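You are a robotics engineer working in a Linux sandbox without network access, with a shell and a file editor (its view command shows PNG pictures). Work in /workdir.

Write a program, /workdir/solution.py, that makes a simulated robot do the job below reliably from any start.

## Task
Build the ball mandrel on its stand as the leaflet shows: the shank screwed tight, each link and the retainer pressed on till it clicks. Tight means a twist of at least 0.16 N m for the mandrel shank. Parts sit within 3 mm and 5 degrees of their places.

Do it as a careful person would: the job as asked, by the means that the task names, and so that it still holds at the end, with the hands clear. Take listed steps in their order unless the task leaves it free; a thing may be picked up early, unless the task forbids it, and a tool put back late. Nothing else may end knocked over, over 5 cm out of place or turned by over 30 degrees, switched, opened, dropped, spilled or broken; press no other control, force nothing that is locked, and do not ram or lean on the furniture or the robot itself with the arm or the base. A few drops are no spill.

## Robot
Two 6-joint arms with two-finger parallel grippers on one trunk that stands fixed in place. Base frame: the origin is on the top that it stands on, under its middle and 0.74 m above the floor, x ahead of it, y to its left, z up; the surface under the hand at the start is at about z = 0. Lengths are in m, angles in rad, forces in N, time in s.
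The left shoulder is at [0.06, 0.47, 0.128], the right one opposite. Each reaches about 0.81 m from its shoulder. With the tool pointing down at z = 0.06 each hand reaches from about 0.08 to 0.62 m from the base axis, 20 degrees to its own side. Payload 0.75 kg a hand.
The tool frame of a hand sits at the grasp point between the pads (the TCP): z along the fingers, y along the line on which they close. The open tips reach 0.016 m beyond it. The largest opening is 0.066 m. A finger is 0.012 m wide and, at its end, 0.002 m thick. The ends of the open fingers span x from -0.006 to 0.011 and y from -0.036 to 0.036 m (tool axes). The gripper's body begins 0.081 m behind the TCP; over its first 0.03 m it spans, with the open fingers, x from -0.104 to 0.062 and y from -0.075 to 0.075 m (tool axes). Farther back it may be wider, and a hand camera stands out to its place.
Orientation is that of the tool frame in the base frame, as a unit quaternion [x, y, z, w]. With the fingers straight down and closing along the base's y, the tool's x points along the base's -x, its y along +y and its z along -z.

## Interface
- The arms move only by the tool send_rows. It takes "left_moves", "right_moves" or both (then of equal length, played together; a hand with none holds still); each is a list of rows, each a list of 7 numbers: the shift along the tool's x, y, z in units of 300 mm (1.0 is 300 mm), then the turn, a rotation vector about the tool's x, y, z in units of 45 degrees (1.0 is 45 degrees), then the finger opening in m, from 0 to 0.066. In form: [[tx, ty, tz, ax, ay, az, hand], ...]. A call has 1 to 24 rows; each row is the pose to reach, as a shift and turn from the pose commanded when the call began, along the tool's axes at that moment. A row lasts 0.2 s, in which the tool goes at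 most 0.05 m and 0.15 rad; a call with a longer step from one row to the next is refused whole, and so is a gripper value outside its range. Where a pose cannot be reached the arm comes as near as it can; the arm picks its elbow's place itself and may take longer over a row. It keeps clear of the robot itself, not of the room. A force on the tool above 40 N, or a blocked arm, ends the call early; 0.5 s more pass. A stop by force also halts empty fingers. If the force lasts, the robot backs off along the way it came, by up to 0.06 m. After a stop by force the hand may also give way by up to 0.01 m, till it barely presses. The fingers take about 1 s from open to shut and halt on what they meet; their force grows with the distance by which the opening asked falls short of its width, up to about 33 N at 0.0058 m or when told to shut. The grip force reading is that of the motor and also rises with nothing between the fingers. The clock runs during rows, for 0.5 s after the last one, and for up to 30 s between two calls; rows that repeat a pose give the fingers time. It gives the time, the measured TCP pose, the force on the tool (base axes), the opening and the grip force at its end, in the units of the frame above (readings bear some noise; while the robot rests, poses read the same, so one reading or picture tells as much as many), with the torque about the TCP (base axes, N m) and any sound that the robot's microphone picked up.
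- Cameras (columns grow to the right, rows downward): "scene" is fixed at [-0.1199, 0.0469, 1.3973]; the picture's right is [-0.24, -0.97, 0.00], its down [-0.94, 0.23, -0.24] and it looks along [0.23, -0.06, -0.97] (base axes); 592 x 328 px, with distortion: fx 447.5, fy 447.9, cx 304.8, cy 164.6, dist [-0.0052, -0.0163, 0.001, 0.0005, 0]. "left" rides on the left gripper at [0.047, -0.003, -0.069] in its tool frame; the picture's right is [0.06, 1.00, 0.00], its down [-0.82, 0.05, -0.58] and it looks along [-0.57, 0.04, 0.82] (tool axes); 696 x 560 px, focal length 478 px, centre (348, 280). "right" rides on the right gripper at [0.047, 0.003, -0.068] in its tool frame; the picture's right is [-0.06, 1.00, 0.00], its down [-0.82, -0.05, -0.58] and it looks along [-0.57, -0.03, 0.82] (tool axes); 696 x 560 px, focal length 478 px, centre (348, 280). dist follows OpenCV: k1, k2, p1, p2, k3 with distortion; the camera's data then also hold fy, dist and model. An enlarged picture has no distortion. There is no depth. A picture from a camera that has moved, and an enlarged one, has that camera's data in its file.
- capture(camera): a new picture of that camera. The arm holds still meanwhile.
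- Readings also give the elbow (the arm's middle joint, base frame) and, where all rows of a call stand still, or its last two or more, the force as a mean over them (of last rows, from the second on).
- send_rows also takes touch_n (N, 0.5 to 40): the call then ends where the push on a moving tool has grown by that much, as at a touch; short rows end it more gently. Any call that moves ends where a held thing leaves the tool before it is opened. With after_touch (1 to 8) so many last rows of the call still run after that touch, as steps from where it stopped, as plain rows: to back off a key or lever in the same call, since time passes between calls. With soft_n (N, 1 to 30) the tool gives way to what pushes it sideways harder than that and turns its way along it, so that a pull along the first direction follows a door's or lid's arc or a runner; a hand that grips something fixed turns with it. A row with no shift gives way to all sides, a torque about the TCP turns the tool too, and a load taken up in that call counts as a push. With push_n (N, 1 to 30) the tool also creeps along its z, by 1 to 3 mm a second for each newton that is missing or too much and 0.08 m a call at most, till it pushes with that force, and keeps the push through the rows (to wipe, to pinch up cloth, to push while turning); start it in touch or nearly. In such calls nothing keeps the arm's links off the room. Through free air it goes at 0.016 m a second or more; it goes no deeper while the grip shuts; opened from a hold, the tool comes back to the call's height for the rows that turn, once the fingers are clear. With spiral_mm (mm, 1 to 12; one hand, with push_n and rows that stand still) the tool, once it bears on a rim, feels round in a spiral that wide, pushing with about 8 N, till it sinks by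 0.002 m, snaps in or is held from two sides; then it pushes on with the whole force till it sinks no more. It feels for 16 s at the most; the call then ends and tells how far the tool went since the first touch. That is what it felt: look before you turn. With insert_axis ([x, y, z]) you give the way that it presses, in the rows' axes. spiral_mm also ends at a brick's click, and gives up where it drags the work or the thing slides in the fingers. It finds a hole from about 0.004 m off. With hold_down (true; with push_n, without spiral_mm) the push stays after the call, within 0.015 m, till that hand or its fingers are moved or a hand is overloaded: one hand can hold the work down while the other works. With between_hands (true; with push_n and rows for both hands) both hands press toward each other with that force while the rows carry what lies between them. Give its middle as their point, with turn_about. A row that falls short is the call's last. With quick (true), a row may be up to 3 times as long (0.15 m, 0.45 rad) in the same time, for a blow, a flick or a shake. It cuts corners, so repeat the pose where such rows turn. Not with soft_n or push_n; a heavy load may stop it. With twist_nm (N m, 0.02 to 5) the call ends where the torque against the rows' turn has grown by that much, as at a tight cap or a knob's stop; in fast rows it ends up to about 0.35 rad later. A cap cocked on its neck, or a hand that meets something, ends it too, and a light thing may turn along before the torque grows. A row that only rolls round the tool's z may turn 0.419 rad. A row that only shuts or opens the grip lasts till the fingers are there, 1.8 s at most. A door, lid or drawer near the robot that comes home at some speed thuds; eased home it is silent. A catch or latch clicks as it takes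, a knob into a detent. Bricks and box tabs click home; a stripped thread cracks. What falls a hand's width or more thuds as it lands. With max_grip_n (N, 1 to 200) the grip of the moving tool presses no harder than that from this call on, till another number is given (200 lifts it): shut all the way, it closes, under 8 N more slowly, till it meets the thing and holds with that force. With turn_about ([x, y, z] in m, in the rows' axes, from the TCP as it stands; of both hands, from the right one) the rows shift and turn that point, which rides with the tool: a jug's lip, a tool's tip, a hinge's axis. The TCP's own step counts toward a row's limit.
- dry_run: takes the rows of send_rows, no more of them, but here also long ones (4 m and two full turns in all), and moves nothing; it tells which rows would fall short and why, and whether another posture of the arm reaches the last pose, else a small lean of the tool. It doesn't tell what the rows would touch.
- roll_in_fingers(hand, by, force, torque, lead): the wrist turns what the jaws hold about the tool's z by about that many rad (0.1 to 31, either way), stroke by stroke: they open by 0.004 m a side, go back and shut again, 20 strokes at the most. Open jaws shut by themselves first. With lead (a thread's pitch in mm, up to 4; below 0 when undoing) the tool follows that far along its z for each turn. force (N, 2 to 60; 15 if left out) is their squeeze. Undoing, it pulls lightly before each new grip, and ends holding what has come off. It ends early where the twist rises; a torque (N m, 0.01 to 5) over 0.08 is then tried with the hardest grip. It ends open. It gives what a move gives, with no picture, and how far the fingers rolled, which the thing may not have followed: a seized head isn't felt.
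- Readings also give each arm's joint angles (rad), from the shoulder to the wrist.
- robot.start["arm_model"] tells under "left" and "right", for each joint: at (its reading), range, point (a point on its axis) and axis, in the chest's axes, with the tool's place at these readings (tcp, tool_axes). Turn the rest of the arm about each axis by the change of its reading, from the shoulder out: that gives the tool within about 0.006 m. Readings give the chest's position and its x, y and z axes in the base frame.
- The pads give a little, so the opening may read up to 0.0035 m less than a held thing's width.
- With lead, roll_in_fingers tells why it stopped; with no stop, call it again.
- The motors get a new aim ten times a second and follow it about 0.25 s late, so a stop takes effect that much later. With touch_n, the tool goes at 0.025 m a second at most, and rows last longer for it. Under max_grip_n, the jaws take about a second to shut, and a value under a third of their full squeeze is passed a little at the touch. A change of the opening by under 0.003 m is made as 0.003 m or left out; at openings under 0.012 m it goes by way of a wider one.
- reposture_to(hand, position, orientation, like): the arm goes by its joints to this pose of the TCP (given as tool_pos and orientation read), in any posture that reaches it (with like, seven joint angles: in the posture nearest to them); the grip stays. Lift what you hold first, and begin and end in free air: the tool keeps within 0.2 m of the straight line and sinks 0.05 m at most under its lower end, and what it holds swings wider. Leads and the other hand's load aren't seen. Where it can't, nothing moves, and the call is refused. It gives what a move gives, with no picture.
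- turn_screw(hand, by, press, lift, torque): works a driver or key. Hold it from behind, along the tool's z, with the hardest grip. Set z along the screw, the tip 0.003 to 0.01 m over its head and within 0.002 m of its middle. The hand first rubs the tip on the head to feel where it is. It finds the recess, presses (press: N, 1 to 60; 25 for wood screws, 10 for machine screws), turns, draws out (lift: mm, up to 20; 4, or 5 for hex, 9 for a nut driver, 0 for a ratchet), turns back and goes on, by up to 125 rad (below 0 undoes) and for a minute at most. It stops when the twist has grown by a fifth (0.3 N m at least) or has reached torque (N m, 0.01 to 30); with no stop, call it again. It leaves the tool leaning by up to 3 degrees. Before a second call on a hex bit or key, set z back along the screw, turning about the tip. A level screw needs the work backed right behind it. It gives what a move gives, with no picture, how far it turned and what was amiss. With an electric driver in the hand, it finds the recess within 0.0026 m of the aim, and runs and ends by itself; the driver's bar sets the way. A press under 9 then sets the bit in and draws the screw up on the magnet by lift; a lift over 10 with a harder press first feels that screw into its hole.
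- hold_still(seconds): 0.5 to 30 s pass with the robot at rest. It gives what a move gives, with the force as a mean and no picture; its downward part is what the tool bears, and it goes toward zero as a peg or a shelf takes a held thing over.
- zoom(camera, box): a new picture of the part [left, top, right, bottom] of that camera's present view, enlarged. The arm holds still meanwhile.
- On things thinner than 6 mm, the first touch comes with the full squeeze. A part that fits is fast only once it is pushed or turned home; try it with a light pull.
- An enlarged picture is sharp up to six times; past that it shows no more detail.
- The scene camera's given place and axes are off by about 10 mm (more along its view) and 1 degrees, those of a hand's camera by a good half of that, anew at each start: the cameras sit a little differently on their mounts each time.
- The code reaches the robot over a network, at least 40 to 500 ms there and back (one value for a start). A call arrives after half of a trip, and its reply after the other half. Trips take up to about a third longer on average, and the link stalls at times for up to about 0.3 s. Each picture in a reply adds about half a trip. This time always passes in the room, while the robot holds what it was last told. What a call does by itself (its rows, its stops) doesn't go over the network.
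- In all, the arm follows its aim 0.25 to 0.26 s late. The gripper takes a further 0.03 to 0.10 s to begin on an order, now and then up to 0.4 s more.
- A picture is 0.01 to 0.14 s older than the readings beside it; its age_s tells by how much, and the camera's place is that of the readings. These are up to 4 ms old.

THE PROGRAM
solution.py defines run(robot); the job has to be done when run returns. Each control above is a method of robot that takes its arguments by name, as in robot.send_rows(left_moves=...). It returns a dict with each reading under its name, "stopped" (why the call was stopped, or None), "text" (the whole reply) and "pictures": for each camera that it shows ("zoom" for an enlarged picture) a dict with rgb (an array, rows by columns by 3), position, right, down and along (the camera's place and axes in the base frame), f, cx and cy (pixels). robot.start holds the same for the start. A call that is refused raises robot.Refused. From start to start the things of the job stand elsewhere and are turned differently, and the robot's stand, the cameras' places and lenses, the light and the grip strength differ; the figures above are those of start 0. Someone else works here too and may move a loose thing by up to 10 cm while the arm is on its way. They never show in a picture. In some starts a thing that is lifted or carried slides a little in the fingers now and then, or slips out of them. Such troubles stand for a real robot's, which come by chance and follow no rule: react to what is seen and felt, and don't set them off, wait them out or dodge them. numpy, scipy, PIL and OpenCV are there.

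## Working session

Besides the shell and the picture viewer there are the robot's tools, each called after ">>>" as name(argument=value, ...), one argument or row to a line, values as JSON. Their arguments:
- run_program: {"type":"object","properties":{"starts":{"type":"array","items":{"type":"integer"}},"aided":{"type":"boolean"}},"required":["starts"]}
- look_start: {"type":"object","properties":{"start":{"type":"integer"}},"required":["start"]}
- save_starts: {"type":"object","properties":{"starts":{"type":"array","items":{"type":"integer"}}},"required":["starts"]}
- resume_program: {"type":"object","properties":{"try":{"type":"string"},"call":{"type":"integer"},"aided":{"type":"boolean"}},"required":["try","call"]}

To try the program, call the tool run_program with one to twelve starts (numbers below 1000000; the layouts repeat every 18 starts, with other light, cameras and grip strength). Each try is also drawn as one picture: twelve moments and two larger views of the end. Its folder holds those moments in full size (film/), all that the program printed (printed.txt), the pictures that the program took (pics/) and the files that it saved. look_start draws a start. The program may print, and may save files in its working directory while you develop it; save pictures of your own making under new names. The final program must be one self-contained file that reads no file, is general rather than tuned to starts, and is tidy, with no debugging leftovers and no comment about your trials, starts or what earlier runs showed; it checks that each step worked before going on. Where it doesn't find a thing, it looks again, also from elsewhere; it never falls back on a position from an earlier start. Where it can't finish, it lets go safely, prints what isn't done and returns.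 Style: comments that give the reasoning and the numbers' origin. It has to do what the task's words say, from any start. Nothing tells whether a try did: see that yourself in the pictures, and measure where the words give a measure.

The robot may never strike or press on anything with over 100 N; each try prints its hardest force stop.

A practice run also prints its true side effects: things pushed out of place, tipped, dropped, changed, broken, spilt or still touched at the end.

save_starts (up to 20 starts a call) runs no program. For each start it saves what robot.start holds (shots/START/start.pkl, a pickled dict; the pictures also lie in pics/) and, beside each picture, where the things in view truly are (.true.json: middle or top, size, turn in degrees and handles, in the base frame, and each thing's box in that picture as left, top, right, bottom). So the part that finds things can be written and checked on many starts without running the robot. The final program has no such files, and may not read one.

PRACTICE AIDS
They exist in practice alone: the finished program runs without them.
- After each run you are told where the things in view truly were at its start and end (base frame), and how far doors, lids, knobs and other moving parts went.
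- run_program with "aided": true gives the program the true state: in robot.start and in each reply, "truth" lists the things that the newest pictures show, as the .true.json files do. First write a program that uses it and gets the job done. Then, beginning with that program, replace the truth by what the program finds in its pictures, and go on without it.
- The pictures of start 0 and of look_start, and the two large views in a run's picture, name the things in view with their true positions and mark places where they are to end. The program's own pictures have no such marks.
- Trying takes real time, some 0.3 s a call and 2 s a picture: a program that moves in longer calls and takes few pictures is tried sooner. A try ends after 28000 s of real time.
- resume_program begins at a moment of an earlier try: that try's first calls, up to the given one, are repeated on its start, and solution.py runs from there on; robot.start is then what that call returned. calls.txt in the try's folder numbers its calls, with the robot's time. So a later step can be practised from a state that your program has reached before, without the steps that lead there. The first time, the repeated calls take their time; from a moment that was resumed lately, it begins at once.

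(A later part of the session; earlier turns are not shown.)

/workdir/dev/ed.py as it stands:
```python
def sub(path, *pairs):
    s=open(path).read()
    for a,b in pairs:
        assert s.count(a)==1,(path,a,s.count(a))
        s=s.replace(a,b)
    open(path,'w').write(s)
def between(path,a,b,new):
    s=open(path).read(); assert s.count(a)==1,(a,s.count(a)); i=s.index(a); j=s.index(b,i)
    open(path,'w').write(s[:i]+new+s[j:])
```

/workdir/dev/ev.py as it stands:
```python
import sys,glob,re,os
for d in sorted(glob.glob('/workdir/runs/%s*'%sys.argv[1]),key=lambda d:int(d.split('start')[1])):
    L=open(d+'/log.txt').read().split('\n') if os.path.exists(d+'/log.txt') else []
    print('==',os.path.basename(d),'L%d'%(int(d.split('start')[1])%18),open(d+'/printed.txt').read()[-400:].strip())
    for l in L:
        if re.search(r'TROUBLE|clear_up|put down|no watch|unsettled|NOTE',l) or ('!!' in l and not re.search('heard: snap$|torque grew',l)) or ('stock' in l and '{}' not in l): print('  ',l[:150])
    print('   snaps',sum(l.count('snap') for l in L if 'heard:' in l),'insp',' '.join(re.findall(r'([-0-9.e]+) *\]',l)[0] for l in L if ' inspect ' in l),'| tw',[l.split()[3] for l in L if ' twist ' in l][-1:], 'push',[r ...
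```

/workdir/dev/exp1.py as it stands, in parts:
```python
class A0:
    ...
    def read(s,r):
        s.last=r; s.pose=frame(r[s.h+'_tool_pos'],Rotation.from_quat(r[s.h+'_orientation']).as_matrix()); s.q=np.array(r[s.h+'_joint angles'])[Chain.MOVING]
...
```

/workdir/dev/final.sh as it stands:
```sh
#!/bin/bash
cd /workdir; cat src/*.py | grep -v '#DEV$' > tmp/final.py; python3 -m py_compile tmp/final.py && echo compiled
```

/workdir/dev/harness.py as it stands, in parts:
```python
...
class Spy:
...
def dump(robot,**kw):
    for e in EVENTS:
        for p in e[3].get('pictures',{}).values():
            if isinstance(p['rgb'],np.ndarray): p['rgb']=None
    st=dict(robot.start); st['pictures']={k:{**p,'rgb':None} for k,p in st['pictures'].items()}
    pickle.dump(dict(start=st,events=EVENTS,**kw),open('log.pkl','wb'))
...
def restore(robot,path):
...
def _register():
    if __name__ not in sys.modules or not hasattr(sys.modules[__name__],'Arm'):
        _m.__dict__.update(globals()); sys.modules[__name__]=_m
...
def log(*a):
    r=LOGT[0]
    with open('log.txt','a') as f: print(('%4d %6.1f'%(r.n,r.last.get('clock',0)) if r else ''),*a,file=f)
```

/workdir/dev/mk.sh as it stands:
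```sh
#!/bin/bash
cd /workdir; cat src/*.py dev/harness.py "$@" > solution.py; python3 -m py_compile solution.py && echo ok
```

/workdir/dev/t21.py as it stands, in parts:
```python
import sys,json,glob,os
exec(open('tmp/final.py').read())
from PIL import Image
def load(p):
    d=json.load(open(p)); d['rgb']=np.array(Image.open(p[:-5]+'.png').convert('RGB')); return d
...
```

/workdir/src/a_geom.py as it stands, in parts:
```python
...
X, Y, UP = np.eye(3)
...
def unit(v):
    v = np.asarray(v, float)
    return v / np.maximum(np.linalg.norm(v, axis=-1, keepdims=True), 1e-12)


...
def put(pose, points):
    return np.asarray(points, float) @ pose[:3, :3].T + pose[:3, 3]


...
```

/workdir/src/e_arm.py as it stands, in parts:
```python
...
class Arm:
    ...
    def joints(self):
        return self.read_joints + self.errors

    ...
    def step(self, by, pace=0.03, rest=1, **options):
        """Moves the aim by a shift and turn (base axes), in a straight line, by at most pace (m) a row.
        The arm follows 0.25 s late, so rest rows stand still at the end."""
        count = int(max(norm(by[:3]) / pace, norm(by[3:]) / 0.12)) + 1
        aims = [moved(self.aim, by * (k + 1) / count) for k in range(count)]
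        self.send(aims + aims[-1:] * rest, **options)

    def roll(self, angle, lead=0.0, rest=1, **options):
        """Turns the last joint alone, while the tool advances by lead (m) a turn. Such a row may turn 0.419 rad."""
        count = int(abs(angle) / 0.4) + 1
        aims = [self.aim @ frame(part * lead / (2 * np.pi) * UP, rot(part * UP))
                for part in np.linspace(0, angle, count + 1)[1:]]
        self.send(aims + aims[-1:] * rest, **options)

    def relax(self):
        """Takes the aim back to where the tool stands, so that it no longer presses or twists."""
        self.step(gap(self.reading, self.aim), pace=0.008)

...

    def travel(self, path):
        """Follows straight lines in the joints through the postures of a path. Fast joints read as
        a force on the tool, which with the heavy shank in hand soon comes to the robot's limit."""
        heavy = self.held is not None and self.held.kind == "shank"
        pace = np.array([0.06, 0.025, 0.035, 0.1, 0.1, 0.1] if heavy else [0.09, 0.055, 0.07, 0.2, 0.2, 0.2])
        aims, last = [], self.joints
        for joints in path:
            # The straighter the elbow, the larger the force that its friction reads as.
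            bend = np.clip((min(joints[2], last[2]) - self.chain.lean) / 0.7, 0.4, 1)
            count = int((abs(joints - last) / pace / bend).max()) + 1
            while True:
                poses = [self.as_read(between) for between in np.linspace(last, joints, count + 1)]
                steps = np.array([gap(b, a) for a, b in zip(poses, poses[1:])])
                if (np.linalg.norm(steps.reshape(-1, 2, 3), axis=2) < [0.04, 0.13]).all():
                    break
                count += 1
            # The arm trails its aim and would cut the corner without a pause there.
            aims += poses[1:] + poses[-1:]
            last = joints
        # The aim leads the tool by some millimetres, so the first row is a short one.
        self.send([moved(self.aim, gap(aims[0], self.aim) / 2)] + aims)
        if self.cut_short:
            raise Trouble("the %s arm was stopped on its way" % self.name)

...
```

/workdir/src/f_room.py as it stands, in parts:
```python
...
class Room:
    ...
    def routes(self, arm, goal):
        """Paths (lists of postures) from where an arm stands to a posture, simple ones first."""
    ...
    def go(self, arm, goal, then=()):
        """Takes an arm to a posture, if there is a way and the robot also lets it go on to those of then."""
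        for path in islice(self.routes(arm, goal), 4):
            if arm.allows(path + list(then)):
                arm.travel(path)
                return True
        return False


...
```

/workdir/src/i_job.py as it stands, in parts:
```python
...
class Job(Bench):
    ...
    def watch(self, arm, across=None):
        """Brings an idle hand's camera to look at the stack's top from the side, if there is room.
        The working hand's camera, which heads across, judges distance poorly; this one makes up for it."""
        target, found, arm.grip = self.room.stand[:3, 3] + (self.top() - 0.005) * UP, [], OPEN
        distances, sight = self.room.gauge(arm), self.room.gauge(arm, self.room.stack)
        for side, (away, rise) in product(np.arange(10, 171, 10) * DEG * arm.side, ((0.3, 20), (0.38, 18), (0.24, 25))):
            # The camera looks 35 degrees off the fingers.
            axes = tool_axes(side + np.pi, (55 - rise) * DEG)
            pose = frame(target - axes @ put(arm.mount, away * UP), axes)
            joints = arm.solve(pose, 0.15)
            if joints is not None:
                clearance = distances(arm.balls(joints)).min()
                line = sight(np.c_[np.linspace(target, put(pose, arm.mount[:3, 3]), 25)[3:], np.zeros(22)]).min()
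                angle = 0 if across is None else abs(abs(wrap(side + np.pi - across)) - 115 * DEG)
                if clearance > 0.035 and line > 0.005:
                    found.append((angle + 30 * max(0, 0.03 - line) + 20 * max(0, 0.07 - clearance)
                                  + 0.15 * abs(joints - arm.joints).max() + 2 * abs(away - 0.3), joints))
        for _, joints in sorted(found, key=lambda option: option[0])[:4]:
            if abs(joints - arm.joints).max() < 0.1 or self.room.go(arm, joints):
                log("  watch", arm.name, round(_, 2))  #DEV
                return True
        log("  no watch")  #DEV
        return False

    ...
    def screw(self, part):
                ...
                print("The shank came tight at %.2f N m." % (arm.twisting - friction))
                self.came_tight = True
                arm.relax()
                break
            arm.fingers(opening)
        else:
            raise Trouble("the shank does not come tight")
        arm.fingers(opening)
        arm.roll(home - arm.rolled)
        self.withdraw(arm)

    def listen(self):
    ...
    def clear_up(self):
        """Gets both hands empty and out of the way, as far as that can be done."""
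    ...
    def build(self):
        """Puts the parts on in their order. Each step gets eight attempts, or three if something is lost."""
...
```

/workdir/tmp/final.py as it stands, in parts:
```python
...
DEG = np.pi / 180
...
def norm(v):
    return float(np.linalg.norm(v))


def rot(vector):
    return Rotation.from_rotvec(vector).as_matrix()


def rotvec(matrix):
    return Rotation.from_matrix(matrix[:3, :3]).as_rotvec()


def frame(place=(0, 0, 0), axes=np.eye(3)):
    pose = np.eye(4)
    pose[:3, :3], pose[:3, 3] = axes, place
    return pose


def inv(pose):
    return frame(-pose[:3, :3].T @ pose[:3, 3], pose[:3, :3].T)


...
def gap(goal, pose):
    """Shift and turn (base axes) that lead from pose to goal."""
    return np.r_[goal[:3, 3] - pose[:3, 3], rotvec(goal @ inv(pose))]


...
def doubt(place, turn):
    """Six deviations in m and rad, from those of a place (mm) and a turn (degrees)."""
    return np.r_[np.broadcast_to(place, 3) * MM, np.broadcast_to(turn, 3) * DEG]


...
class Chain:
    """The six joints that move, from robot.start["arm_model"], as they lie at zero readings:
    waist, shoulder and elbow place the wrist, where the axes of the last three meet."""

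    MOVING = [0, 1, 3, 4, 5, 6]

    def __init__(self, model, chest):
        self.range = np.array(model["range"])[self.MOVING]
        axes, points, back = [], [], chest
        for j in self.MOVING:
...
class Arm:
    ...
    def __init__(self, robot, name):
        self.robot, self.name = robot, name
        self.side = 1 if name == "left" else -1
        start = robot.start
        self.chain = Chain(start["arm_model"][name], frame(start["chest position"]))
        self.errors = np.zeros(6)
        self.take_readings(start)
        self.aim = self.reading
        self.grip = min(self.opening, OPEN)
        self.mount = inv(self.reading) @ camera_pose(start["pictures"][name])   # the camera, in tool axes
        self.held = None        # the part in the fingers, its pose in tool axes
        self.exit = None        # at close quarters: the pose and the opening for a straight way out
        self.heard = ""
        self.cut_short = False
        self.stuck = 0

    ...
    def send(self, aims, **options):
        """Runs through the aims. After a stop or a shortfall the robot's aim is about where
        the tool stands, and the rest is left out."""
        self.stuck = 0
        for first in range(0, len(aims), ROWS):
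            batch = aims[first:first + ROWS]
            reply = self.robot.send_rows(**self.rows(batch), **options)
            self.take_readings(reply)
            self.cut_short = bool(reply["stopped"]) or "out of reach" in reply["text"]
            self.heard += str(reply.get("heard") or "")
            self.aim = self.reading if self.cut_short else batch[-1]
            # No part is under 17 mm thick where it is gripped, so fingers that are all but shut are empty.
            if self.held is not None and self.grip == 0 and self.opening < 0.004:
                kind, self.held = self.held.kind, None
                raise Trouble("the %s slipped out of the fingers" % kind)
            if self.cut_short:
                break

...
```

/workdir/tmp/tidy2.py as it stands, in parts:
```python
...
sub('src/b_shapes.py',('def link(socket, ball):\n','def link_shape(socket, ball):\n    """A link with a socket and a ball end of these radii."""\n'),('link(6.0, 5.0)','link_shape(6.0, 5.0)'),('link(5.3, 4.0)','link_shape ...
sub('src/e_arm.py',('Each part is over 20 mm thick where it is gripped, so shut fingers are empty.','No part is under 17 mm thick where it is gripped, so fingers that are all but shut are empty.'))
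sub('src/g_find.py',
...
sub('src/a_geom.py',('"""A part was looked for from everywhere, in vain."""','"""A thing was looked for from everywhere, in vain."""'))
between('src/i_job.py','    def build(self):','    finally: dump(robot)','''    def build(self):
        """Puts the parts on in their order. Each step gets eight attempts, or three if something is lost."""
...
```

```bash
cd /workdir && python3 dev/ev.py 038 | grep -v "unsettled\|is home"; grep "identified\|stock" runs/038_start101/log.txt | head -20; for s in 104 122; do grep -B8 -A6 "stopped on its way" runs/038_start$s/log.txt | cut -c1-400; done
```

```text
== 038_start101 L11 The shank came tight at 0.32 N m.
The mandrel is built.
   snaps 3 insp 7.05 0.06 -0.2 0.9 -0.12 -0.23 1.24 -0.83 -0.47 1.81 0.28 | tw ['0.32'] push ['12.7', '15.7', '27.5']
== 038_start104 L14 The shank came tight at 0.33 N m.
The mandrel is built.
     63  121.0 put down shank [ 0.287 -0.267  0.029] 90
   snaps 3 insp 7.47 -0.05 -0.43 0.71 -0.37 -0.2 0.75 -0.84 -0.22 2.13 0.25 | tw ['0.33'] push ['21.8', '15.9', '16.6']
== 038_start122 L14 he right arm.
Once more: there is no way to the black link from above.
While clearing up: there is no way home for the right arm.
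While clearing up: there is no way home for the right arm.
Stopped: there is no way to the black link from above. Not done: black link, ball, retainer.
While clearing up: there is no way home for the right arm.
While clearing up: there is no way home for the right arm.
     64  147.4 put down shank [ 0.144 -0.26   0.029] 90
    460  778.4 TROUBLE there is no way to the black link from above
    464  778.4   clear_up: there is no way home for the right arm
    468  778.4   clear_up: there is no way home for the right arm
    501  778.4 TROUBLE there is no way to the black link from above
    505  778.4   clear_up: there is no way home for the right arm
    509  778.4   clear_up: there is no way home for the right arm
    542  778.4 TROUBLE there is no way to the black link from above
    546  778.4   clear_up: there is no way home for the right arm
    550  778.4   clear_up: there is no way home for the right arm
    583  778.4 TROUBLE there is no way to the black link from above
    587  778.4   clear_up: there is no way home for the right arm
    591  778.4   clear_up: there is no way home for the right arm
    624  778.4 TROUBLE there is no way to the black link from above
    628  778.4   clear_up: there is no way home for the right arm
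    632  778.4   clear_up: there is no way home for the right arm
    665  778.4 TROUBLE there is no way to the black link from above
    669  778.4   clear_up: there is no way home for the right arm
    673  778.4   clear_up: there is no way home for the right arm
    706  778.4 TROUBLE there is no way to the black link from above
    710  778.4   clear_up: there is no way home for the right arm
    714  778.4   clear_up: there is no way home for the right arm
    747  778.4 TROUBLE there is no way to the black link from above
    751  778.4   clear_up: there is no way home for the right arm
    755  778.4   clear_up: there is no way home for the right arm
   snaps 1 insp 7.15 0.03 -0.53 1.09 -0.14 -0.15 1.14 0.73 0.69 0.63 0.64 0.69 0.64 0.7 | tw ['0.33'] push ['29.8']
  65  113.3   identified ball 0.99 [0.481 0.205 0.009] 0 [-0.1  0.8]
  66  113.3   identified black link 0.83 [0.302 0.034 0.011] 103 [-0.67  0.06]
  67  113.3   identified ball 0.97 [0.147 0.005 0.009] 0 [0.29 0.8 ]
  68  113.3   identified black link 0.74 [ 0.249 -0.263  0.011] 103 [-0.3   0.03]
  69  113.3   identified ball 0.96 [ 0.342 -0.179  0.009] 0 [-0.01  0.94]
  70  113.3   identified retainer 0.98 [ 0.403 -0.16   0.009] 0 [-0.07 -0.9 ]
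  73  113.3   identified shank 0.83 [0.223 0.226 0.019] 90 [-0.11  0.8 ]
  82  143.3   identified black link 0.88 [0.303 0.035 0.011] 103 [-0.63 -0.08]
 103  171.0   identified black link 0.9 [0.303 0.033 0.011] 103 [-0.64 -0.07]
 104  171.0   identified steel link 0.82 [ 0.25  -0.267  0.011] 103 [ 0.08 -0.  ]
 104  171.0 stock; missing {}
 227  362.3 stock; missing {}
 272  421.6 stock; missing {}
 340  521.5 stock; missing {}
 391  586.9 stock; missing {}
 457  683.7 stock; missing {}
 518  764.8 stock; missing {}
```

```bash
cd /workdir && grep -v "^ *[0-9]* *[0-9.]* *\[\|  view" runs/038_start122/log.txt | awk '$1>=385 && $1<=462' | cut -c1-200; python3 - <<'EOF'
import pickle,numpy as np
E=pickle.load(open('/workdir/runs/038_start122/log.pkl','rb'))['events']
for n,name,kw,r in E:
    if 422<=n<=466 and (name=='dry_run' or n>=425):
        k=[k for k in kw if 'moves' in k]
        if name=='dry_run': print(n,name,k,r['text'][:330].replace('\n',' | '))
        elif name=='send_rows': print(n,name,k,len(kw[k[0]]),r['left_joint angles'],r['right_joint angles'],r['left_tool_pos'],r['right_tool_pos'])
        if n>445: break
EOF
```

```text
 387  708.0 pick black link left slant 78 cost 1.26 open 0.042 [0.31 0.56 1.53 0.22 1.44 0.46] [0.424 0.309 0.011]
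 388  708.0   loose 0.73 [-1.4  1.1 -3.8] -0.87 -0.03
 391  713.3   loose 0.75 [ 0.3 -0.8 -2.3] -0.95 -0.04
 394  718.6   shut 0.0231 [ 0.   0.1  0.2 -0.  -0.1  0.3] 4.0
 396  721.1   held 0.79 [ 4.3 -0.1  8.8] slant 77.4 side -0.1 w 0.0231
 399  729.6 carry black link 240 0.54 [ 0.61  0.84  0.98  1.38  1.44 -1.79]
 402  738.5   watch right 0.31
 406  741.4   held 0.79 [ 5.4 -0.  10.2] slant 80.5 side 0.1 w 0.0231
 406  741.4   mouth off [ 0.2  0.8 -1.3] at [-1.  -0.5  6.5]
 419  759.9   held 0.5 [ 5.3 -0.1 10.4] slant 79.5 side 0.1 w 0.0231
 419  759.9   mouth off [ 0.4  1.5 -1.8] at [ 0.2 -0.2 -9.6]
 423  768.5 checkpoint on4
 425  768.5   inspect black link 1 [ 0.32 -0.39  1.14]
 460  778.4 TROUBLE there is no way to the black link from above
426 dry_run ['left_moves'] every row is in reach
427 send_rows ['left_moves'] 24 [0.108, -0.269, 0.0, 1.524, 0.054, 1.885, -0.096] [0.305, 0.859, 0.0, 0.333, 0.679, 2.051, -1.497] [0.3209, 0.4312, 0.3265] [0.5132, -0.2107, 0.228]
428 send_rows ['left_moves'] 2 [0.089, -0.314, 0.0, 1.546, -0.005, 1.908, -0.012] [0.305, 0.859, 0.0, 0.333, 0.679, 2.051, -1.497] [0.3065, 0.449, 0.3321] [0.5132, -0.2106, 0.2279]
429 dry_run ['right_moves'] right hand would fall short: row 1, 2, 3 (row 1: the arm is stretched; short by 0.018 m and 0.087 rad; another posture of the arm reaches the last pose)
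430 dry_run ['right_moves'] right hand would fall short: row 1, 2 (row 1: the arm is stretched; short by 0.018 m and 0.087 rad; another posture of the arm reaches the last pose)
431 dry_run ['right_moves'] right hand would fall short: row 1, 2 (row 1: the arm is stretched; short by 0.021 m and 0.087 rad; another posture of the arm reaches the last pose)
432 dry_run ['right_moves'] right hand would fall short: row 1, 2 (row 1: the arm is stretched; short by 0.026 m and 0.087 rad; another posture of the arm reaches the last pose)
433 dry_run ['right_moves'] right hand would fall short: row 1, 2, 3 (row 1: the arm is stretched; short by 0.018 m and 0.07 rad; another posture of the arm reaches the last pose)
434 dry_run ['right_moves'] right hand would fall short: row 1, 2 (row 1: the arm is stretched; short by 0.023 m and 0.087 rad; another posture of the arm reaches the last pose)
435 dry_run ['right_moves'] right hand would fall short: row 1, 2 (row 1: the arm is stretched; short by 0.027 m and 0.087 rad; another posture of the arm reaches the last pose)
436 dry_run ['right_moves'] right hand would fall short: row 1, 2 (row 1: the arm is stretched; short by 0.027 m and 0.07 rad; another posture of the arm reaches the last pose)
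437 dry_run ['right_moves'] right hand would fall short: row 1, 2 (row 1: the arm is stretched; short by 0.018 m and 0.105 rad; another posture of the arm reaches the last pose)
438 dry_run ['right_moves'] right hand would fall short: row 1, 2 (row 1: the arm is stretched; short by 0.021 m and 0.105 rad; another posture of the arm reaches the last pose)
439 dry_run ['right_moves'] right hand would fall short: row 1, 2 (row 1: the arm is stretched; short by 0.026 m and 0.105 rad; another posture of the arm reaches the last pose)
440 dry_run ['right_moves'] right hand would fall short: row 1, 2 (row 1: the arm is stretched; short by 0.014 m and 0.105 rad; another posture of the arm reaches the last pose)
441 dry_run ['right_moves'] right hand would fall short: row 1, 2, 3 (row 1: the arm is stretched; short by 0.018 m and 0.052 rad; another posture of the arm reaches the last pose)
442 dry_run ['right_moves'] right hand would fall short: row 1, 2 (row 1: the arm is stretched; short by 0.023 m and 0.052 rad; another posture of the arm reaches the last pose)
443 dry_run ['right_moves'] right hand would fall short: row 1, 2 (row 1: the arm is stretched; short by 0.028 m and 0.07 rad; another posture of the arm reaches the last pose)
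444 dry_run ['right_moves'] right hand would fall short: row 1, 2 (row 1: the arm is stretched; short by 0.028 m and 0.052 rad; another posture of the arm reaches the last pose)
445 dry_run ['right_moves'] right hand would fall short: row 1, 2 (row 1: the arm is stretched; short by 0.017 m and 0.122 rad; another posture of the arm reaches the last pose)
446 dry_run ['right_moves'] right hand would fall short: row 1, 2 (row 1: the arm is stretched; short by 0.02 m and 0.122 rad; another posture of the arm reaches the last pose)
```

View /workdir/runs/038_start122/film.png

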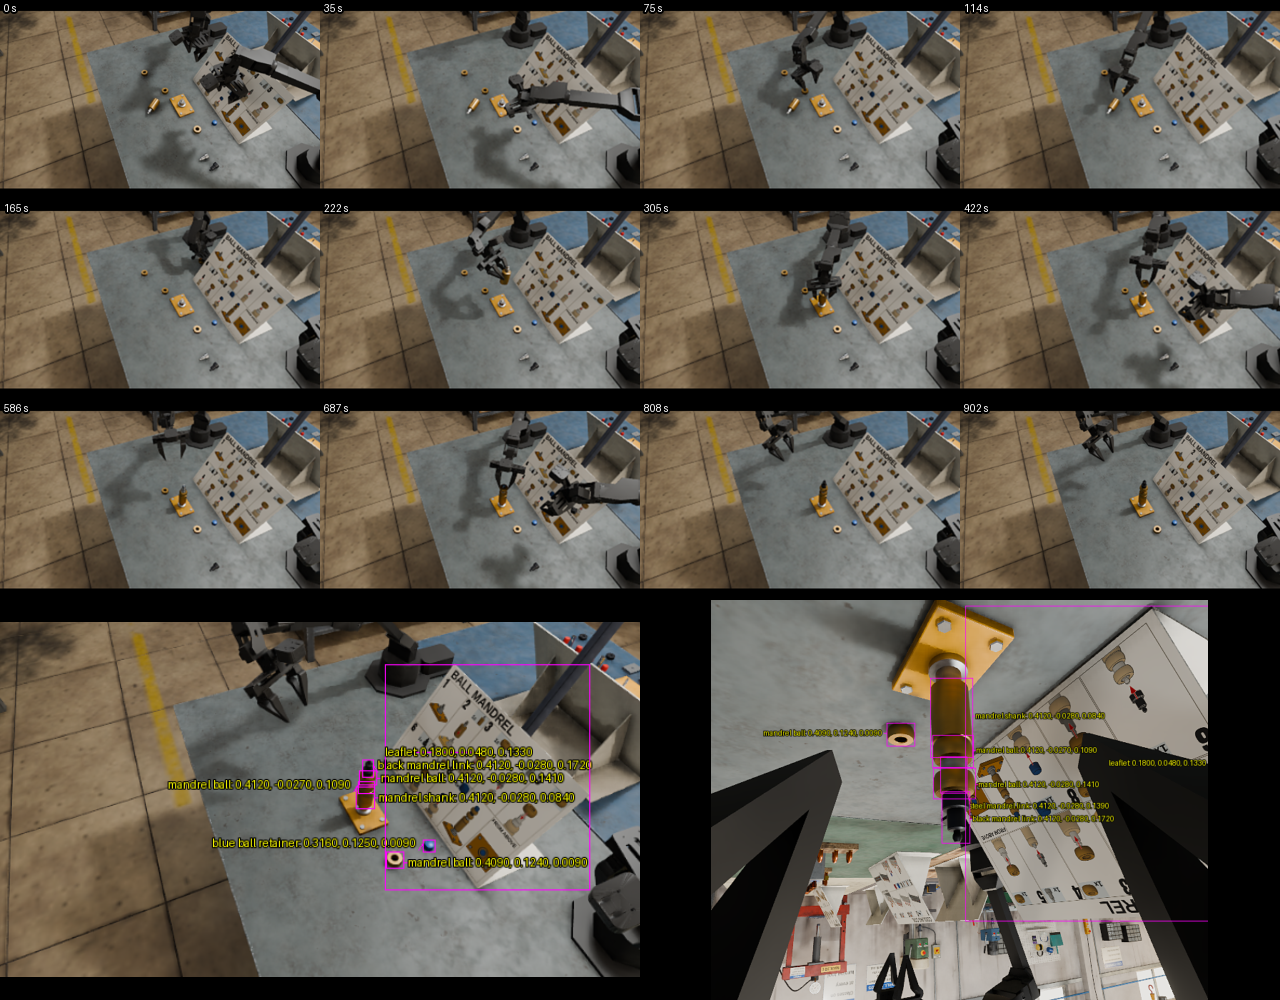

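```bash
cd /workdir && cat > tmp/q.py <<'EOF'
import pickle,glob,re,collections
exec(open('tmp/final.py').read())
np.set_printoptions(precision=3,suppress=True,linewidth=200)
L=pickle.load(open('/workdir/runs/038_start122/log.pkl','rb')); E=L['events']
ch=Chain(L['start']['arm_model']['right'],frame(L['start']['chest position'])); print('lean',ch.lean,ch.upper,ch.fore,ch.range)
for n,name,kw,r in E:
    if 398<=n<=404:
        k=[k for k in kw if 'moves' in k]
        if name=='dry_run': print(n,name,k,r['text'][:330].replace('\n',' | '))
        elif name=='send_rows': print(n,name,k,len(kw[k[0]]),r['right_joint angles'],r['right_tool_pos'], r['text'][:100].split('\n')[0])
print([l for l in open('runs/038_start122/log.txt') if 'errors' in l])
# statistics: elbow at rest, and dry run texts
C=collections.Counter(); low=[]
for f in sorted(glob.glob('runs/03[2-8]*/log.pkl')):
    E=pickle.load(open(f,'rb'))['events']; m=9; at=0
    for n,name,kw,r in E:
        if name=='dry_run':
            t=r['text']; why=re.findall(r'row \d+: ([^;)]*)',t); C[why[0] if why else t[:30]]+=1
        if name=='send_rows':
            for s in ('left','right'):
                if r[s+'_joint angles'][3]<m: m=r[s+'_joint angles'][3]; at=n
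            if 'out of reach' in r['text']: print(f,n,[l for l in r['text'].split('\n') if 'reach' in l][0][:200])
    low.append((round(m,2),f.split('/')[1],at))
print(C); print(sorted(low)[:25])
EOF
python3 tmp/q.py
```

```text
lean 0.1958374553609295 0.3058480995527028 0.3000260488690661 [[-3.054  3.054]
 [-1.815  1.222]
 [ 0.035  3.107]
 [-3.054  3.054]
 [-1.833  2.199]
 [-3.054  3.054]]
398 send_rows ['left_moves'] 24 [0.023, -0.286, 0.0, 1.531, 0.014, 1.93, -0.056] [0.31, -0.4619, 0.3292] clock: 727.9
399 send_rows ['left_moves'] 4 [0.023, -0.286, 0.0, 1.531, 0.014, 1.93, -0.056] [0.3099, -0.4619, 0.3292] clock: 729.6
400 dry_run ['right_moves'] every row is in reach
401 send_rows ['right_moves'] 24 [0.22, 0.494, 0.0, 0.757, 0.473, 1.988, -1.148] [0.4848, -0.2899, 0.278] clock: 735.6
402 send_rows ['right_moves'] 10 [0.304, 0.862, 0.0, 0.298, 0.681, 2.058, -1.487] [0.5139, -0.2109, 0.2341] clock: 738.5
403 send_rows ['left_moves'] 4 [0.304, 0.862, 0.0, 0.305, 0.679, 2.058, -1.489] [0.5134, -0.2111, 0.2328] clock: 740.1
404 send_rows ['left_moves'] 2 [0.305, 0.862, 0.0, 0.305, 0.679, 2.058, -1.489] [0.5134, -0.211, 0.2325] clock: 741.4
['  19   37.3 left errors [-0.  -0.7  1.4  1.4 -0.5  0.2] 6 [ 0.404  -0.0305]\n', '  38   83.4 right errors [ 0.7  0.  -0.2  0.2 -1.3 -1.4] 33 [ 0.4125 -0.0229]\n']
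runs/034_start86/log.pkl 557 right hand out of reach, approached as far as the arm can: row 2 (row 2: the arm is stretched; short by 0.004 m and 0.017 rad)
Counter({'every row is in reach': 1559, 'the arm is stretched': 313, "the arm would meet the robot's body": 28})
[(0.27, '034_start86', 557), (0.3, '038_start122', 402), (0.52, '034_start69', 572), (0.53, '035_start86', 436), (0.53, '038_start104', 450), (0.56, '034_start66', 255), (0.56, '034_start77', 41), (0.57, '034_start71', 1), (0.57, '035_start67', 13), (0.57, '035_start74', 14), (0.58, '034_start67', 13), (0.58, '034_start72', 663), (0.58, '035_start80', 17), (0.59, '034_start75', 21), (0.59, '035_start84', 567), (0.6, '034_start54', 1613), (0.6, '034_start70', 548), (0.6, '035_start54', 619), (0.61, '034_start73', 294), (0.62, '035_start77', 553), (0.64, '035_start78', 422), (0.71, '034_start83', 599), (0.72, '035_start79', 451), (0.72, '038_start101', 477), (0.73, '035_start81', 34)]
```

```bash
cd /workdir && cat > tmp/e4.py <<'EOF'
import sys; sys.path.insert(0,'dev')
from ed import *
sub('src/e_arm.py',
('''    def travel(self, path):
''','''    def draw_in(self):
        """Bends a straight elbow, from which the robot follows no path. 2 cm bend it by about 0.5 rad."""
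        for _ in range(3):
            if self.joints[2] < self.chain.lean + 0.3:
                wrist = put(self.pose, -self.chain.hand * UP)
                self.step(np.r_[0.02 * unit(self.chain.shoulder - wrist), 0, 0, 0], pace=0.01, rest=3)
                log("  NOTE drawn in", self.joints.round(2))  #DEV

    def travel(self, path):
'''))
sub('src/f_room.py',
('''        for path in islice(self.routes(arm, goal), 4):
''','''        arm.draw_in()
        for path in islice(self.routes(arm, goal), 4):
'''))
sub('src/i_job.py',
('''                                  + 0.15 * abs(joints - arm.joints).max() + 2 * abs(away - 0.3), joints))
''','''                                  + 0.15 * abs(joints - arm.joints).max() + 2 * abs(away - 0.3)
                                  + 2 * max(0, 0.9 - joints[2]), joints))
'''))
EOF
python3 tmp/e4.py; grep -l restore dev/*.py | head; cat > dev/r_122.py <<'EOF'


def run(robot):
    robot = Spy(robot); _register()
    job = restore(robot, '/workdir/runs/038_start122/ck_on4.pkl')
    try: job.build()
    finally: dump(robot)
    job.clear_up()
EOF
bash dev/mk.sh dev/r_122.py; sed -n 420,426p runs/038_start122/calls.txt
```

```text
dev/harness.py
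dev/off.py
dev/run2.py
dev/run3.py
dev/run4.py
dev/run5.py
dev/run7.py
ok
420 764.4 s send_rows
421 766.0 s send_rows
422 767.3 s send_rows
423 768.5 s send_rows
424 768.9 s capture
425 769.4 s zoom
426 771.5 s dry_run
```

>>> resume_program(
  try="038_start122",
  call=423,
)

```text
start 122: the program crashed; ended at 925 s after 217 calls; force stops 0; side effects: mandrel leaflet is still touched; picture: runs/039_start122/film.png
truly, at the start (base frame, m): mandrel ball middle [0.452, -0.143, 0.009], turned 170.0 degrees; mandrel ball middle [0.409, 0.124, 0.009], turned 146.0 degrees; mandrel ball middle [0.505, -0.309, 0.009], turned 165.0 degrees; mandrel shank middle [0.553, -0.068, 0.019], turned 38.0 degrees; steel mandrel link middle [0.45, 0.251, 0.01], turned 0.0 degrees; black mandrel link middle [0.434, 0.302, 0.01], turned 13.0 degrees; blue ball retainer middle [0.316, 0.125, 0.009], turned 141.0 degrees; leaflet middle [0.18, 0.048, 0.133], turned 90.0 degrees
truly, at the end (base frame, m): mandrel ball middle [0.412, -0.028, 0.141], turned 130.0 degrees; mandrel ball middle [0.409, 0.124, 0.009], turned 146.0 degrees; mandrel ball middle [0.412, -0.027, 0.109], turned -116.0 degrees; mandrel shank middle [0.412, -0.028, 0.084], turned -71.0 degrees; black mandrel link middle [0.412, -0.028, 0.171], turned 51.0 degrees; blue ball retainer middle [0.316, 0.125, 0.009], turned 141.0 degrees; leaflet middle [0.179, 0.049, 0.133], turned 90.0 degrees
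The black link is home.
Once more: there is no way to take the ball.
Once more: there is no way to take the ball.
While clearing up: there is no way home for the left arm.
While clearing up: there is no way home for the left arm.
Once more: there is no way home for the left arm.
While clearing up: there is no way home for the left arm.
While clearing up: there is no way home for the left arm.
Once more: there is no way home for the left arm.
While clearing up: there is no way home for the left arm.
While clearing up: there is no way home for the left arm.
Once more: there is no way home for the left arm.
While clearing up: there is no way home for the left arm.
While clearing up: there is no way home for the left arm.
Once more: there is no way home for the left arm.
While clearing up: there is no way home for the left arm.
While clearing up: there is no way home for the left arm.
Once more: there is no way home for the left arm.
While clearing up: there is no way home for the left arm.
While clearing up: there is no way home for the left arm.
Traceback (most recent call last):
  File "solution.py", line 2026, in build
    self.put_on(self.fetch(ORDER[self.done]))
                ~~~~~~~~~~^^^^^^^^^^^^^^^^^^
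  File "solution.py", line 1651, in fetch
    grasp = self.pick(self.find(kind))
                      ~~~~~~~~~^^^^^^
  File "solution.py", line 1638, in find
    self.take_stock(ORDER[len(self.room.stack):])
    ~~~~~~~~~~~~~~~^^^^^^^^^^^^^^^^^^^^^^^^^^^^^^
  File "solution.py", line 1339, in take_stock
    for camera in self.cameras() if missing() else ():
                  ^^^^^^^^^^^^^^^^^^^^^^^^^^^^^^^^^^^
  File "solution.py", line 1230, in cameras
    self.park(arm)
    ~~~~~~~~~^^^^^
  File "solution.py", line 1225, in park
    raise Trouble("there is no way home for the %s arm" % arm.name)
<run_path>.Trouble: there is no way home for the left arm

The above exception was the direct cause of the following exception:

Traceback (most recent call last):
  File "solution.py", line 2120, in run
    try: job.build()
         ~~~~~~~~~^^
  File "solution.py", line 2037, in build
    raise Trouble(trouble) from trouble
<run_path>.Trouble: there is no way home for the left arm
```

```bash
cd /workdir && grep -v "^ *[0-9]* *[0-9.]* *\[\|  view" runs/039_start122/log.txt | cut -c1-220 | head -60; grep "leaflet\|scene" runs/038_start122/log.txt; python3 - <<'EOF'
import pickle,numpy as np
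E=pickle.load(open('/workdir/runs/039_start122/log.pkl','rb'))['events']
last=None
for n,name,kw,r in E[30:]:
        k=[k for k in kw if 'moves' in k]
        if name=='dry_run':
            t=r['text'][:200].replace('\n',' | ')
            if t!=last: print(n,name,k,t)
            last=t
        elif name=='send_rows': print(n,name,k,len(kw[k[0]]),r['left_joint angles'],r['left_tool_pos'],r['left_ft_force'],r['stopped'])
        if n>560: break
EOF
```

```text
 714  768.5 checkpoint on4
 715  768.5   inspect black link 2 [0.04 0.05 0.79]
 716  771.9   NOTE drawn in [ 0.32  0.67  0.75  0.63  1.87 -1.65]
 718  777.1 above black link right 45 24 2.45 [ 0.92  0.47  1.09 -0.06  1.16  0.15]
 720  778.4   top 0.81 [-0.8 -0.  -0.7 -0.5 -0.3]
 722  780.9   top 0.8 [-0.5  0.2 -0.5 -0.4 -0.6]
 725  787.0    push [ 0.5  0.  -0.5 -0.1  0.1] 4.5 [5.2 6.4 5.5] 
 726  789.4    push [ 0.7  0.4 -0.4  0.   0.3] 6.2 [-1.8 -2.3  5.4] 
 727  791.9   !! right heard: snap
 727  791.9    push [ 0.7  0.5  0.4 -0.   0. ] 15.3 [ 2.1  3.1 15.9] snap
 732  801.6   watch right 0.14
 733  801.6   inspect black link 1 [-0.1   0.06 -0.76]
 733  801.6 checkpoint done5
 733  801.6 stock; missing {}
 783  807.1 TROUBLE there is no way to take the ball
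 811  873.1   identified ball 0.95 [0.408 0.13  0.009] 0 [0.29 0.58]
 811  873.1 stock; missing {}
 859  873.1 TROUBLE there is no way to take the ball
 863  873.1   clear_up: there is no way home for the left arm
 867  873.1   clear_up: there is no way home for the left arm
 871  873.1 TROUBLE there is no way home for the left arm
 875  873.1   clear_up: there is no way home for the left arm
 879  873.1   clear_up: there is no way home for the left arm
 883  873.1 TROUBLE there is no way home for the left arm
 887  873.1   clear_up: there is no way home for the left arm
 891  873.1   clear_up: there is no way home for the left arm
 895  873.1 TROUBLE there is no way home for the left arm
 899  873.1   clear_up: there is no way home for the left arm
 903  873.1   clear_up: there is no way home for the left arm
 907  873.1 TROUBLE there is no way home for the left arm
 911  873.1   clear_up: there is no way home for the left arm
 915  873.1   clear_up: there is no way home for the left arm
 919  873.1 TROUBLE there is no way home for the left arm
 923  873.1   clear_up: there is no way home for the left arm
 927  873.1   clear_up: there is no way home for the left arm
 931  873.1 TROUBLE there is no way home for the left arm
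   3    9.3 leaflet 2.11 [0.176 0.046] 90
  41   90.0 scene 0.84 [ -8.2 -15.    1.6  -0.9   0.1  -0.9]
745 dry_run ['left_moves'] left hand would fall short: row 14, 15, 16, 17, 18, 19, 20, 21, 22, 23, 24 (row 14: joint 6 at its end (1 is at the shoulder); short by 0.061 m and 0.279 rad; another posture of the arm reaches the la
```

View /workdir/runs/039_start122/film.png

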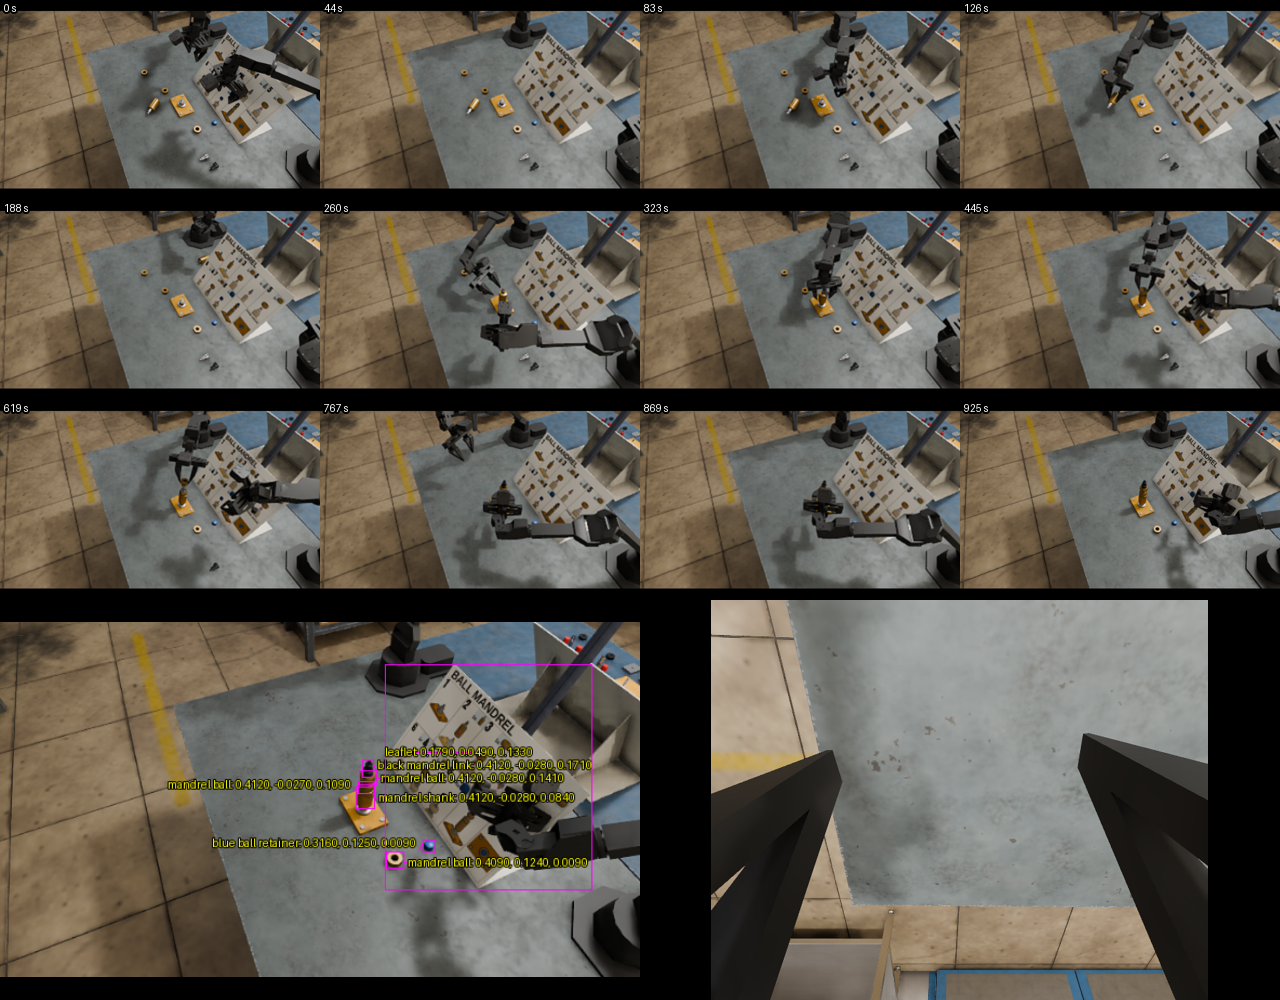

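>>> resume_program(
  try="038_start122",
  call=714,
)

```text
start 122: the program ran to its end; ended at 1185 s after 186 calls; force stops 0; side effects: none; picture: runs/040_start122/film.png
truly, at the start (base frame, m): mandrel ball middle [0.452, -0.143, 0.009], turned 170.0 degrees; mandrel ball middle [0.409, 0.124, 0.009], turned 146.0 degrees; mandrel ball middle [0.505, -0.309, 0.009], turned 165.0 degrees; mandrel shank middle [0.553, -0.068, 0.019], turned 38.0 degrees; steel mandrel link middle [0.45, 0.251, 0.01], turned 0.0 degrees; black mandrel link middle [0.434, 0.302, 0.01], turned 13.0 degrees; blue ball retainer middle [0.316, 0.125, 0.009], turned 141.0 degrees; leaflet middle [0.18, 0.048, 0.133], turned 90.0 degrees
truly, at the end (base frame, m): mandrel ball middle [0.412, -0.028, 0.141], turned 130.0 degrees; mandrel ball middle [0.412, -0.028, 0.172], turned -111.0 degrees; mandrel ball middle [0.412, -0.027, 0.109], turned -116.0 degrees; mandrel shank middle [0.412, -0.028, 0.084], turned -71.0 degrees; steel mandrel link middle [0.412, -0.028, 0.139], turned 57.0 degrees; black mandrel link middle [0.412, -0.028, 0.171], turned 50.0 degrees; blue ball retainer middle [0.412, -0.028, 0.191], turned -75.0 degrees
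The black link is home.
The ball is home.
The retainer is home.
```

```bash
cd /workdir && python3 dev/ev.py 040 | grep -v "unsettled\|is home"; grep watch runs/040_start122/log.txt
```

```text
    716  889.7   NOTE drawn in [ 0.32  0.67  0.75  0.63  1.87 -1.65]
   snaps 2 insp 0.66 -0.76 -0.26 1.75 0.13 | tw [] push ['16.9', '18.9']
 733  920.8   watch right 0.14
 752  955.9   watch right 0.21
 841 1091.3   watch right 0.21
 897 1179.3   watch right 0.15
```

```bash
cd /workdir && cat > tmp/q2.py <<'EOF'
import pickle,glob,re,collections
exec(open('tmp/final.py').read())
np.set_printoptions(precision=1,suppress=True,linewidth=200)
def rd(r,s): return frame(r[s+'_tool_pos'],Rotation.from_quat(r[s+'_orientation']).as_matrix())
for f in sorted(glob.glob('runs/03[58]*/log.pkl')):
    L=pickle.load(open(f,'rb')); out=[]
    for s in ('left','right'):
        aim=rd(L['start'],s); ds=[]; stops=[]
        for n,name,kw,r in L['events']:
            if name=='send_rows' and s+'_moves' in kw:
                row=np.array(kw[s+'_moves'][-1]); aim=aim@frame(row[:3]*0.3,rot(row[3:6]*np.pi/4))
                if r['stopped'] or 'out of reach' in r['text']: aim=rd(r,s); stops.append(n)
                if norm(aim[:3,3]-[0.3,0.45*(1 if s=='left' else -1),0.33])<0.04 and len(kw[s+'_moves'])<24: ds.append((n,gap(rd(r,s),aim)/doubt(1,1)))
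        first=np.mean([d for n,d in ds[:2]],0); last=np.mean([d for n,d in ds[-3:]],0)
        out.append('%s %s -> %s %s'%(s[0],first[:3],last,stops))
    print(f.split('/')[1],*out)
EOF
python3 tmp/q2.py
```

```text
035_start54 l [-5.4 -0.5 -2.6] -> [-11.3   0.6  -3.   -0.9   0.5   1.7] [226] r [ 1.7 -0.7 -4.3] -> [ 1.9 -1.  -3.7  1.4  0.1  0. ] [69]
035_start67 l [ 2.1  1.2 -1.8] -> [ 2.1  0.6  0.  -0.9 -0.  -0.4] [] r [ 2.   0.1 -3.7] -> [ 0.4 -0.1 -5.4  0.6  0.5  0.4] [167, 345]
035_start74 l [ 0.3  0.1 -3.2] -> [ 2.7 -1.6 -4.  -0.5  0.4 -0.2] [] r [ 1.1 -1.7 -2.4] -> [13.  -0.6 -2.   0.8  0.2  2.4] [137]
035_start76 l [-1.  -0.2  0.4] -> [-7.7  4.  -4.4 -0.8  0.6  0.9] [141] r [ 0.1 -0.4 -1.9] -> [ 0.3  0.3  0.2 -0.1 -0.3 -0.1] []
035_start77 l [-3.4  0.9 -3.4] -> [-11.9   2.4  -3.7  -1.2   0.2   1.1] [142] r [ 1.6 -0.6 -0.2] -> [ 2.9  0.4 -0.3  0.8 -0.1  0.3] []
035_start78 l [ 1.1  0.5 -2.6] -> [-0.7  0.2 -5.3 -0.8  0.4  0.1] [] r [ 1.2 -0.4 -3.5] -> [ 5.2 -0.4 -4.1  0.8  0.4  1.2] [135]
035_start79 l [ 1.7  1.7 -3.9] -> [ 3.3  2.6 -3.  -0.7  0.4 -0.3] [] r [ 7.1 -0.4 -2.2] -> [12.  -0.6 -2.6  1.   0.   2.1] [133]
035_start80 l [ 2.1 -0.  -3. ] -> [ 2.3 -0.4 -0.2 -0.8  0.4 -0.4] [] r [ 1.8 -0.6 -1.7] -> [ 9.7 -2.1 -4.3  1.2  0.1  2.1] [158]
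035_start81 l [ 2.5  0.4 -1.3] -> [-13.2   3.   -7.3  -0.9   1.2   2. ] [137] r [ 1.  -1.3 -2.5] -> [ 0.7 -1.4 -3.3  1.2  0.3  0.3] []
035_start82 l [ 1.   1.8 -0.9] -> [ 1.5 -0.3 -5.1 -0.6  0.8 -0.2] [173] r [ 7.3  0.9 -2.7] -> [12.3  4.6 -2.5  0.9  0.4  2.1] [143]
035_start84 l [ 1.9 -0.4  0.6] -> [-8.9  2.  -3.5 -0.9  0.4  1.3] [144] r [ 0.2 -2.8 -2.1] -> [ 1.9 -3.  -5.1  0.8  0.4 -0. ] []
035_start86 l [ 1.8  0.7 -1.4] -> [-0.8  0.7 -1.4 -1.1  0.2 -0.2] [] r [ 1.6 -0.3 -1. ] -> [13.8 -4.1 -2.1  1.  -0.1  1.9] [190]
038_start101 l [ 2.2  1.8 -1. ] -> [ 1.3  2.5 -5.9 -1.   0.5 -0.1] [] r [ 1.5  0.5 -0.4] -> [ 5.1 -0.9 -2.2  1.   0.5  0.9] [207]
038_start104 l [ 2.3  0.4 -1. ] -> [ 0.4  0.2 -3.6 -1.   0.  -0.3] [] r [ 1.3 -2.2 -1.4] -> [10.7 -5.3 -2.5  1.1  0.2  1.5] [182]
038_start122 l [ 2.1  0.7 -0.7] -> [ 2.7  0.1 -1.5 -0.9 -0.  -0.4] [] r [ 1.2 -0.9 -0.7] -> [10.8 -4.9 -0.8  0.9  0.4  1.7] [172]
```

```bash
cd /workdir && cat > tmp/q3.py <<'EOF'
import pickle,glob,re,collections
exec(open('tmp/final.py').read())
np.set_printoptions(precision=1,suppress=True,linewidth=200)
def rd(r,s): return frame(r[s+'_tool_pos'],Rotation.from_quat(r[s+'_orientation']).as_matrix())
for f in sorted(glob.glob('runs/03[58]*/log.pkl')):
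    L=pickle.load(open(f,'rb'))
    for s in ('left','right'):
        aim=rd(L['start'],s); out=[]; stop=None
        for n,name,kw,r in L['events']:
            if name=='send_rows' and s+'_moves' in kw:
                row=np.array(kw[s+'_moves'][-1]); aim=aim@frame(row[:3]*0.3,rot(row[3:6]*np.pi/4))
                if r['stopped'] or 'out of reach' in r['text']:
                    aim=rd(r,s)
                    if 'twist_nm' in kw: stop=n; out.append('STOP')
                pure=abs(row[3:5]).max()<1e-6 and abs(row[5])>0.02 and norm(row[:3])<1e-6 and row[6]>0.05
                if pure and (abs(row[5])>0.1):
                    out.append('%+.1f:%.1f'%(row[5]*np.pi/4,rotvec(inv(aim)@rd(r,s))[2]/DEG))
                if norm(aim[:3,3]-[0.3,0.45*(1 if s=='left' else -1),0.33])<0.04 and len(kw[s+'_moves'])<24 and stop and n<stop+200: out.append('p%.1f'%(rotvec(inv(aim)@rd(r,s))[2]/DEG))
        if stop: print(f.split('/')[1],s[0],*out)
EOF
python3 tmp/q3.py
```

```text
035_start54 l -2.8:0.2 -5.4:-0.1 -5.4:-0.1 -5.4:0.1 -5.4:0.3 STOP -0.8:-1.4 p-1.8 p-1.7
035_start67 r -2.9:0.6 -5.4:0.0 -5.4:0.3 -5.4:0.3 -5.4:-0.1 STOP -0.7:-1.7 p-2.0 p-2.3 p-0.7
035_start74 r -2.8:0.2 -5.4:0.3 -5.4:-0.0 -5.4:0.3 -5.4:0.1 STOP -1.0:-1.6 p-2.2 p-2.6
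035_start76 l -2.8:0.2 -5.4:0.1 -5.4:-0.1 -5.4:0.2 -5.4:0.3 STOP -1.1:-1.5 p-1.5 p-1.3
035_start77 l -2.8:0.6 -5.4:-0.0 -5.4:0.1 -5.4:0.1 -5.4:0.2 STOP -1.0:-1.1 p-1.3 p-1.3 p-1.2
035_start78 r -2.9:0.5 -5.4:0.4 -5.4:0.3 -5.4:0.1 -5.4:0.3 STOP -0.7:-1.6 p-1.9
035_start79 r -2.8:0.1 -5.4:0.5 -5.4:0.4 -5.4:-0.1 -5.4:-0.1 STOP -0.7:-1.9 p-1.9 p-2.3
035_start80 r -2.8:0.2 -5.4:0.2 -5.4:0.2 -5.4:0.3 -5.4:0.2 STOP -0.8:-1.5 p-1.9 p-2.1
035_start81 l -2.7:0.4 -5.4:0.2 -5.4:-0.0 -5.4:-0.1 -5.4:0.1 STOP -0.9:-1.7 p-1.6 p-1.8 p-2.3
035_start82 r -2.8:0.4 -5.4:0.5 -5.4:0.1 -5.4:0.3 -5.4:0.1 STOP -0.8:-1.8 p-2.1 p-2.1
035_start84 l -2.7:0.4 -5.4:0.3 -5.4:0.2 -5.4:0.3 -5.4:0.4 STOP -1.1:-0.9
035_start86 r -2.9:0.3 -5.4:0.1 -5.4:0.4 -5.4:0.1 -5.4:0.1 STOP -0.8:-1.6 p-2.0
038_start101 r -2.8:0.4 -5.4:0.2 -5.4:0.3 -5.4:0.4 -5.4:0.2 STOP -1.0:-2.0
038_start104 r -2.9:0.5 -5.4:0.5 -5.4:0.3 -5.4:0.4 -5.4:0.4 STOP -1.1:-1.4 p-1.4
038_start122 r -2.9:0.4 -5.4:0.4 -5.4:0.2 -5.4:0.2 -5.4:0.6 STOP -0.9:-1.8 p-2.4
```

```bash
cd /workdir && cat > tmp/e5.py <<'EOF'
import sys; sys.path.insert(0,'dev')
from ed import *
sub('src/e_arm.py',
('''    def relax(self):
''','''    def match_roll(self):
        """A twisted wrist springs back after a stop, so its reading then is not the robot's new aim.
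        Once it is free it follows that aim closely, and so tells it."""
        self.aim = self.aim @ frame(axes=rot(rotvec(inv(self.aim) @ self.reading)[2] * UP))

    def relax(self):
'''))
sub('src/i_job.py',
('''        arm.roll(home - arm.rolled)
''','''        arm.roll(home - arm.rolled)
        arm.match_roll()
'''))
EOF
python3 tmp/e5.py; bash dev/mk.sh; bash dev/final.sh; awk 'length > 120 {print FILENAME": "FNR": "length}' tmp/final.py
```

```text
ok
compiled
```

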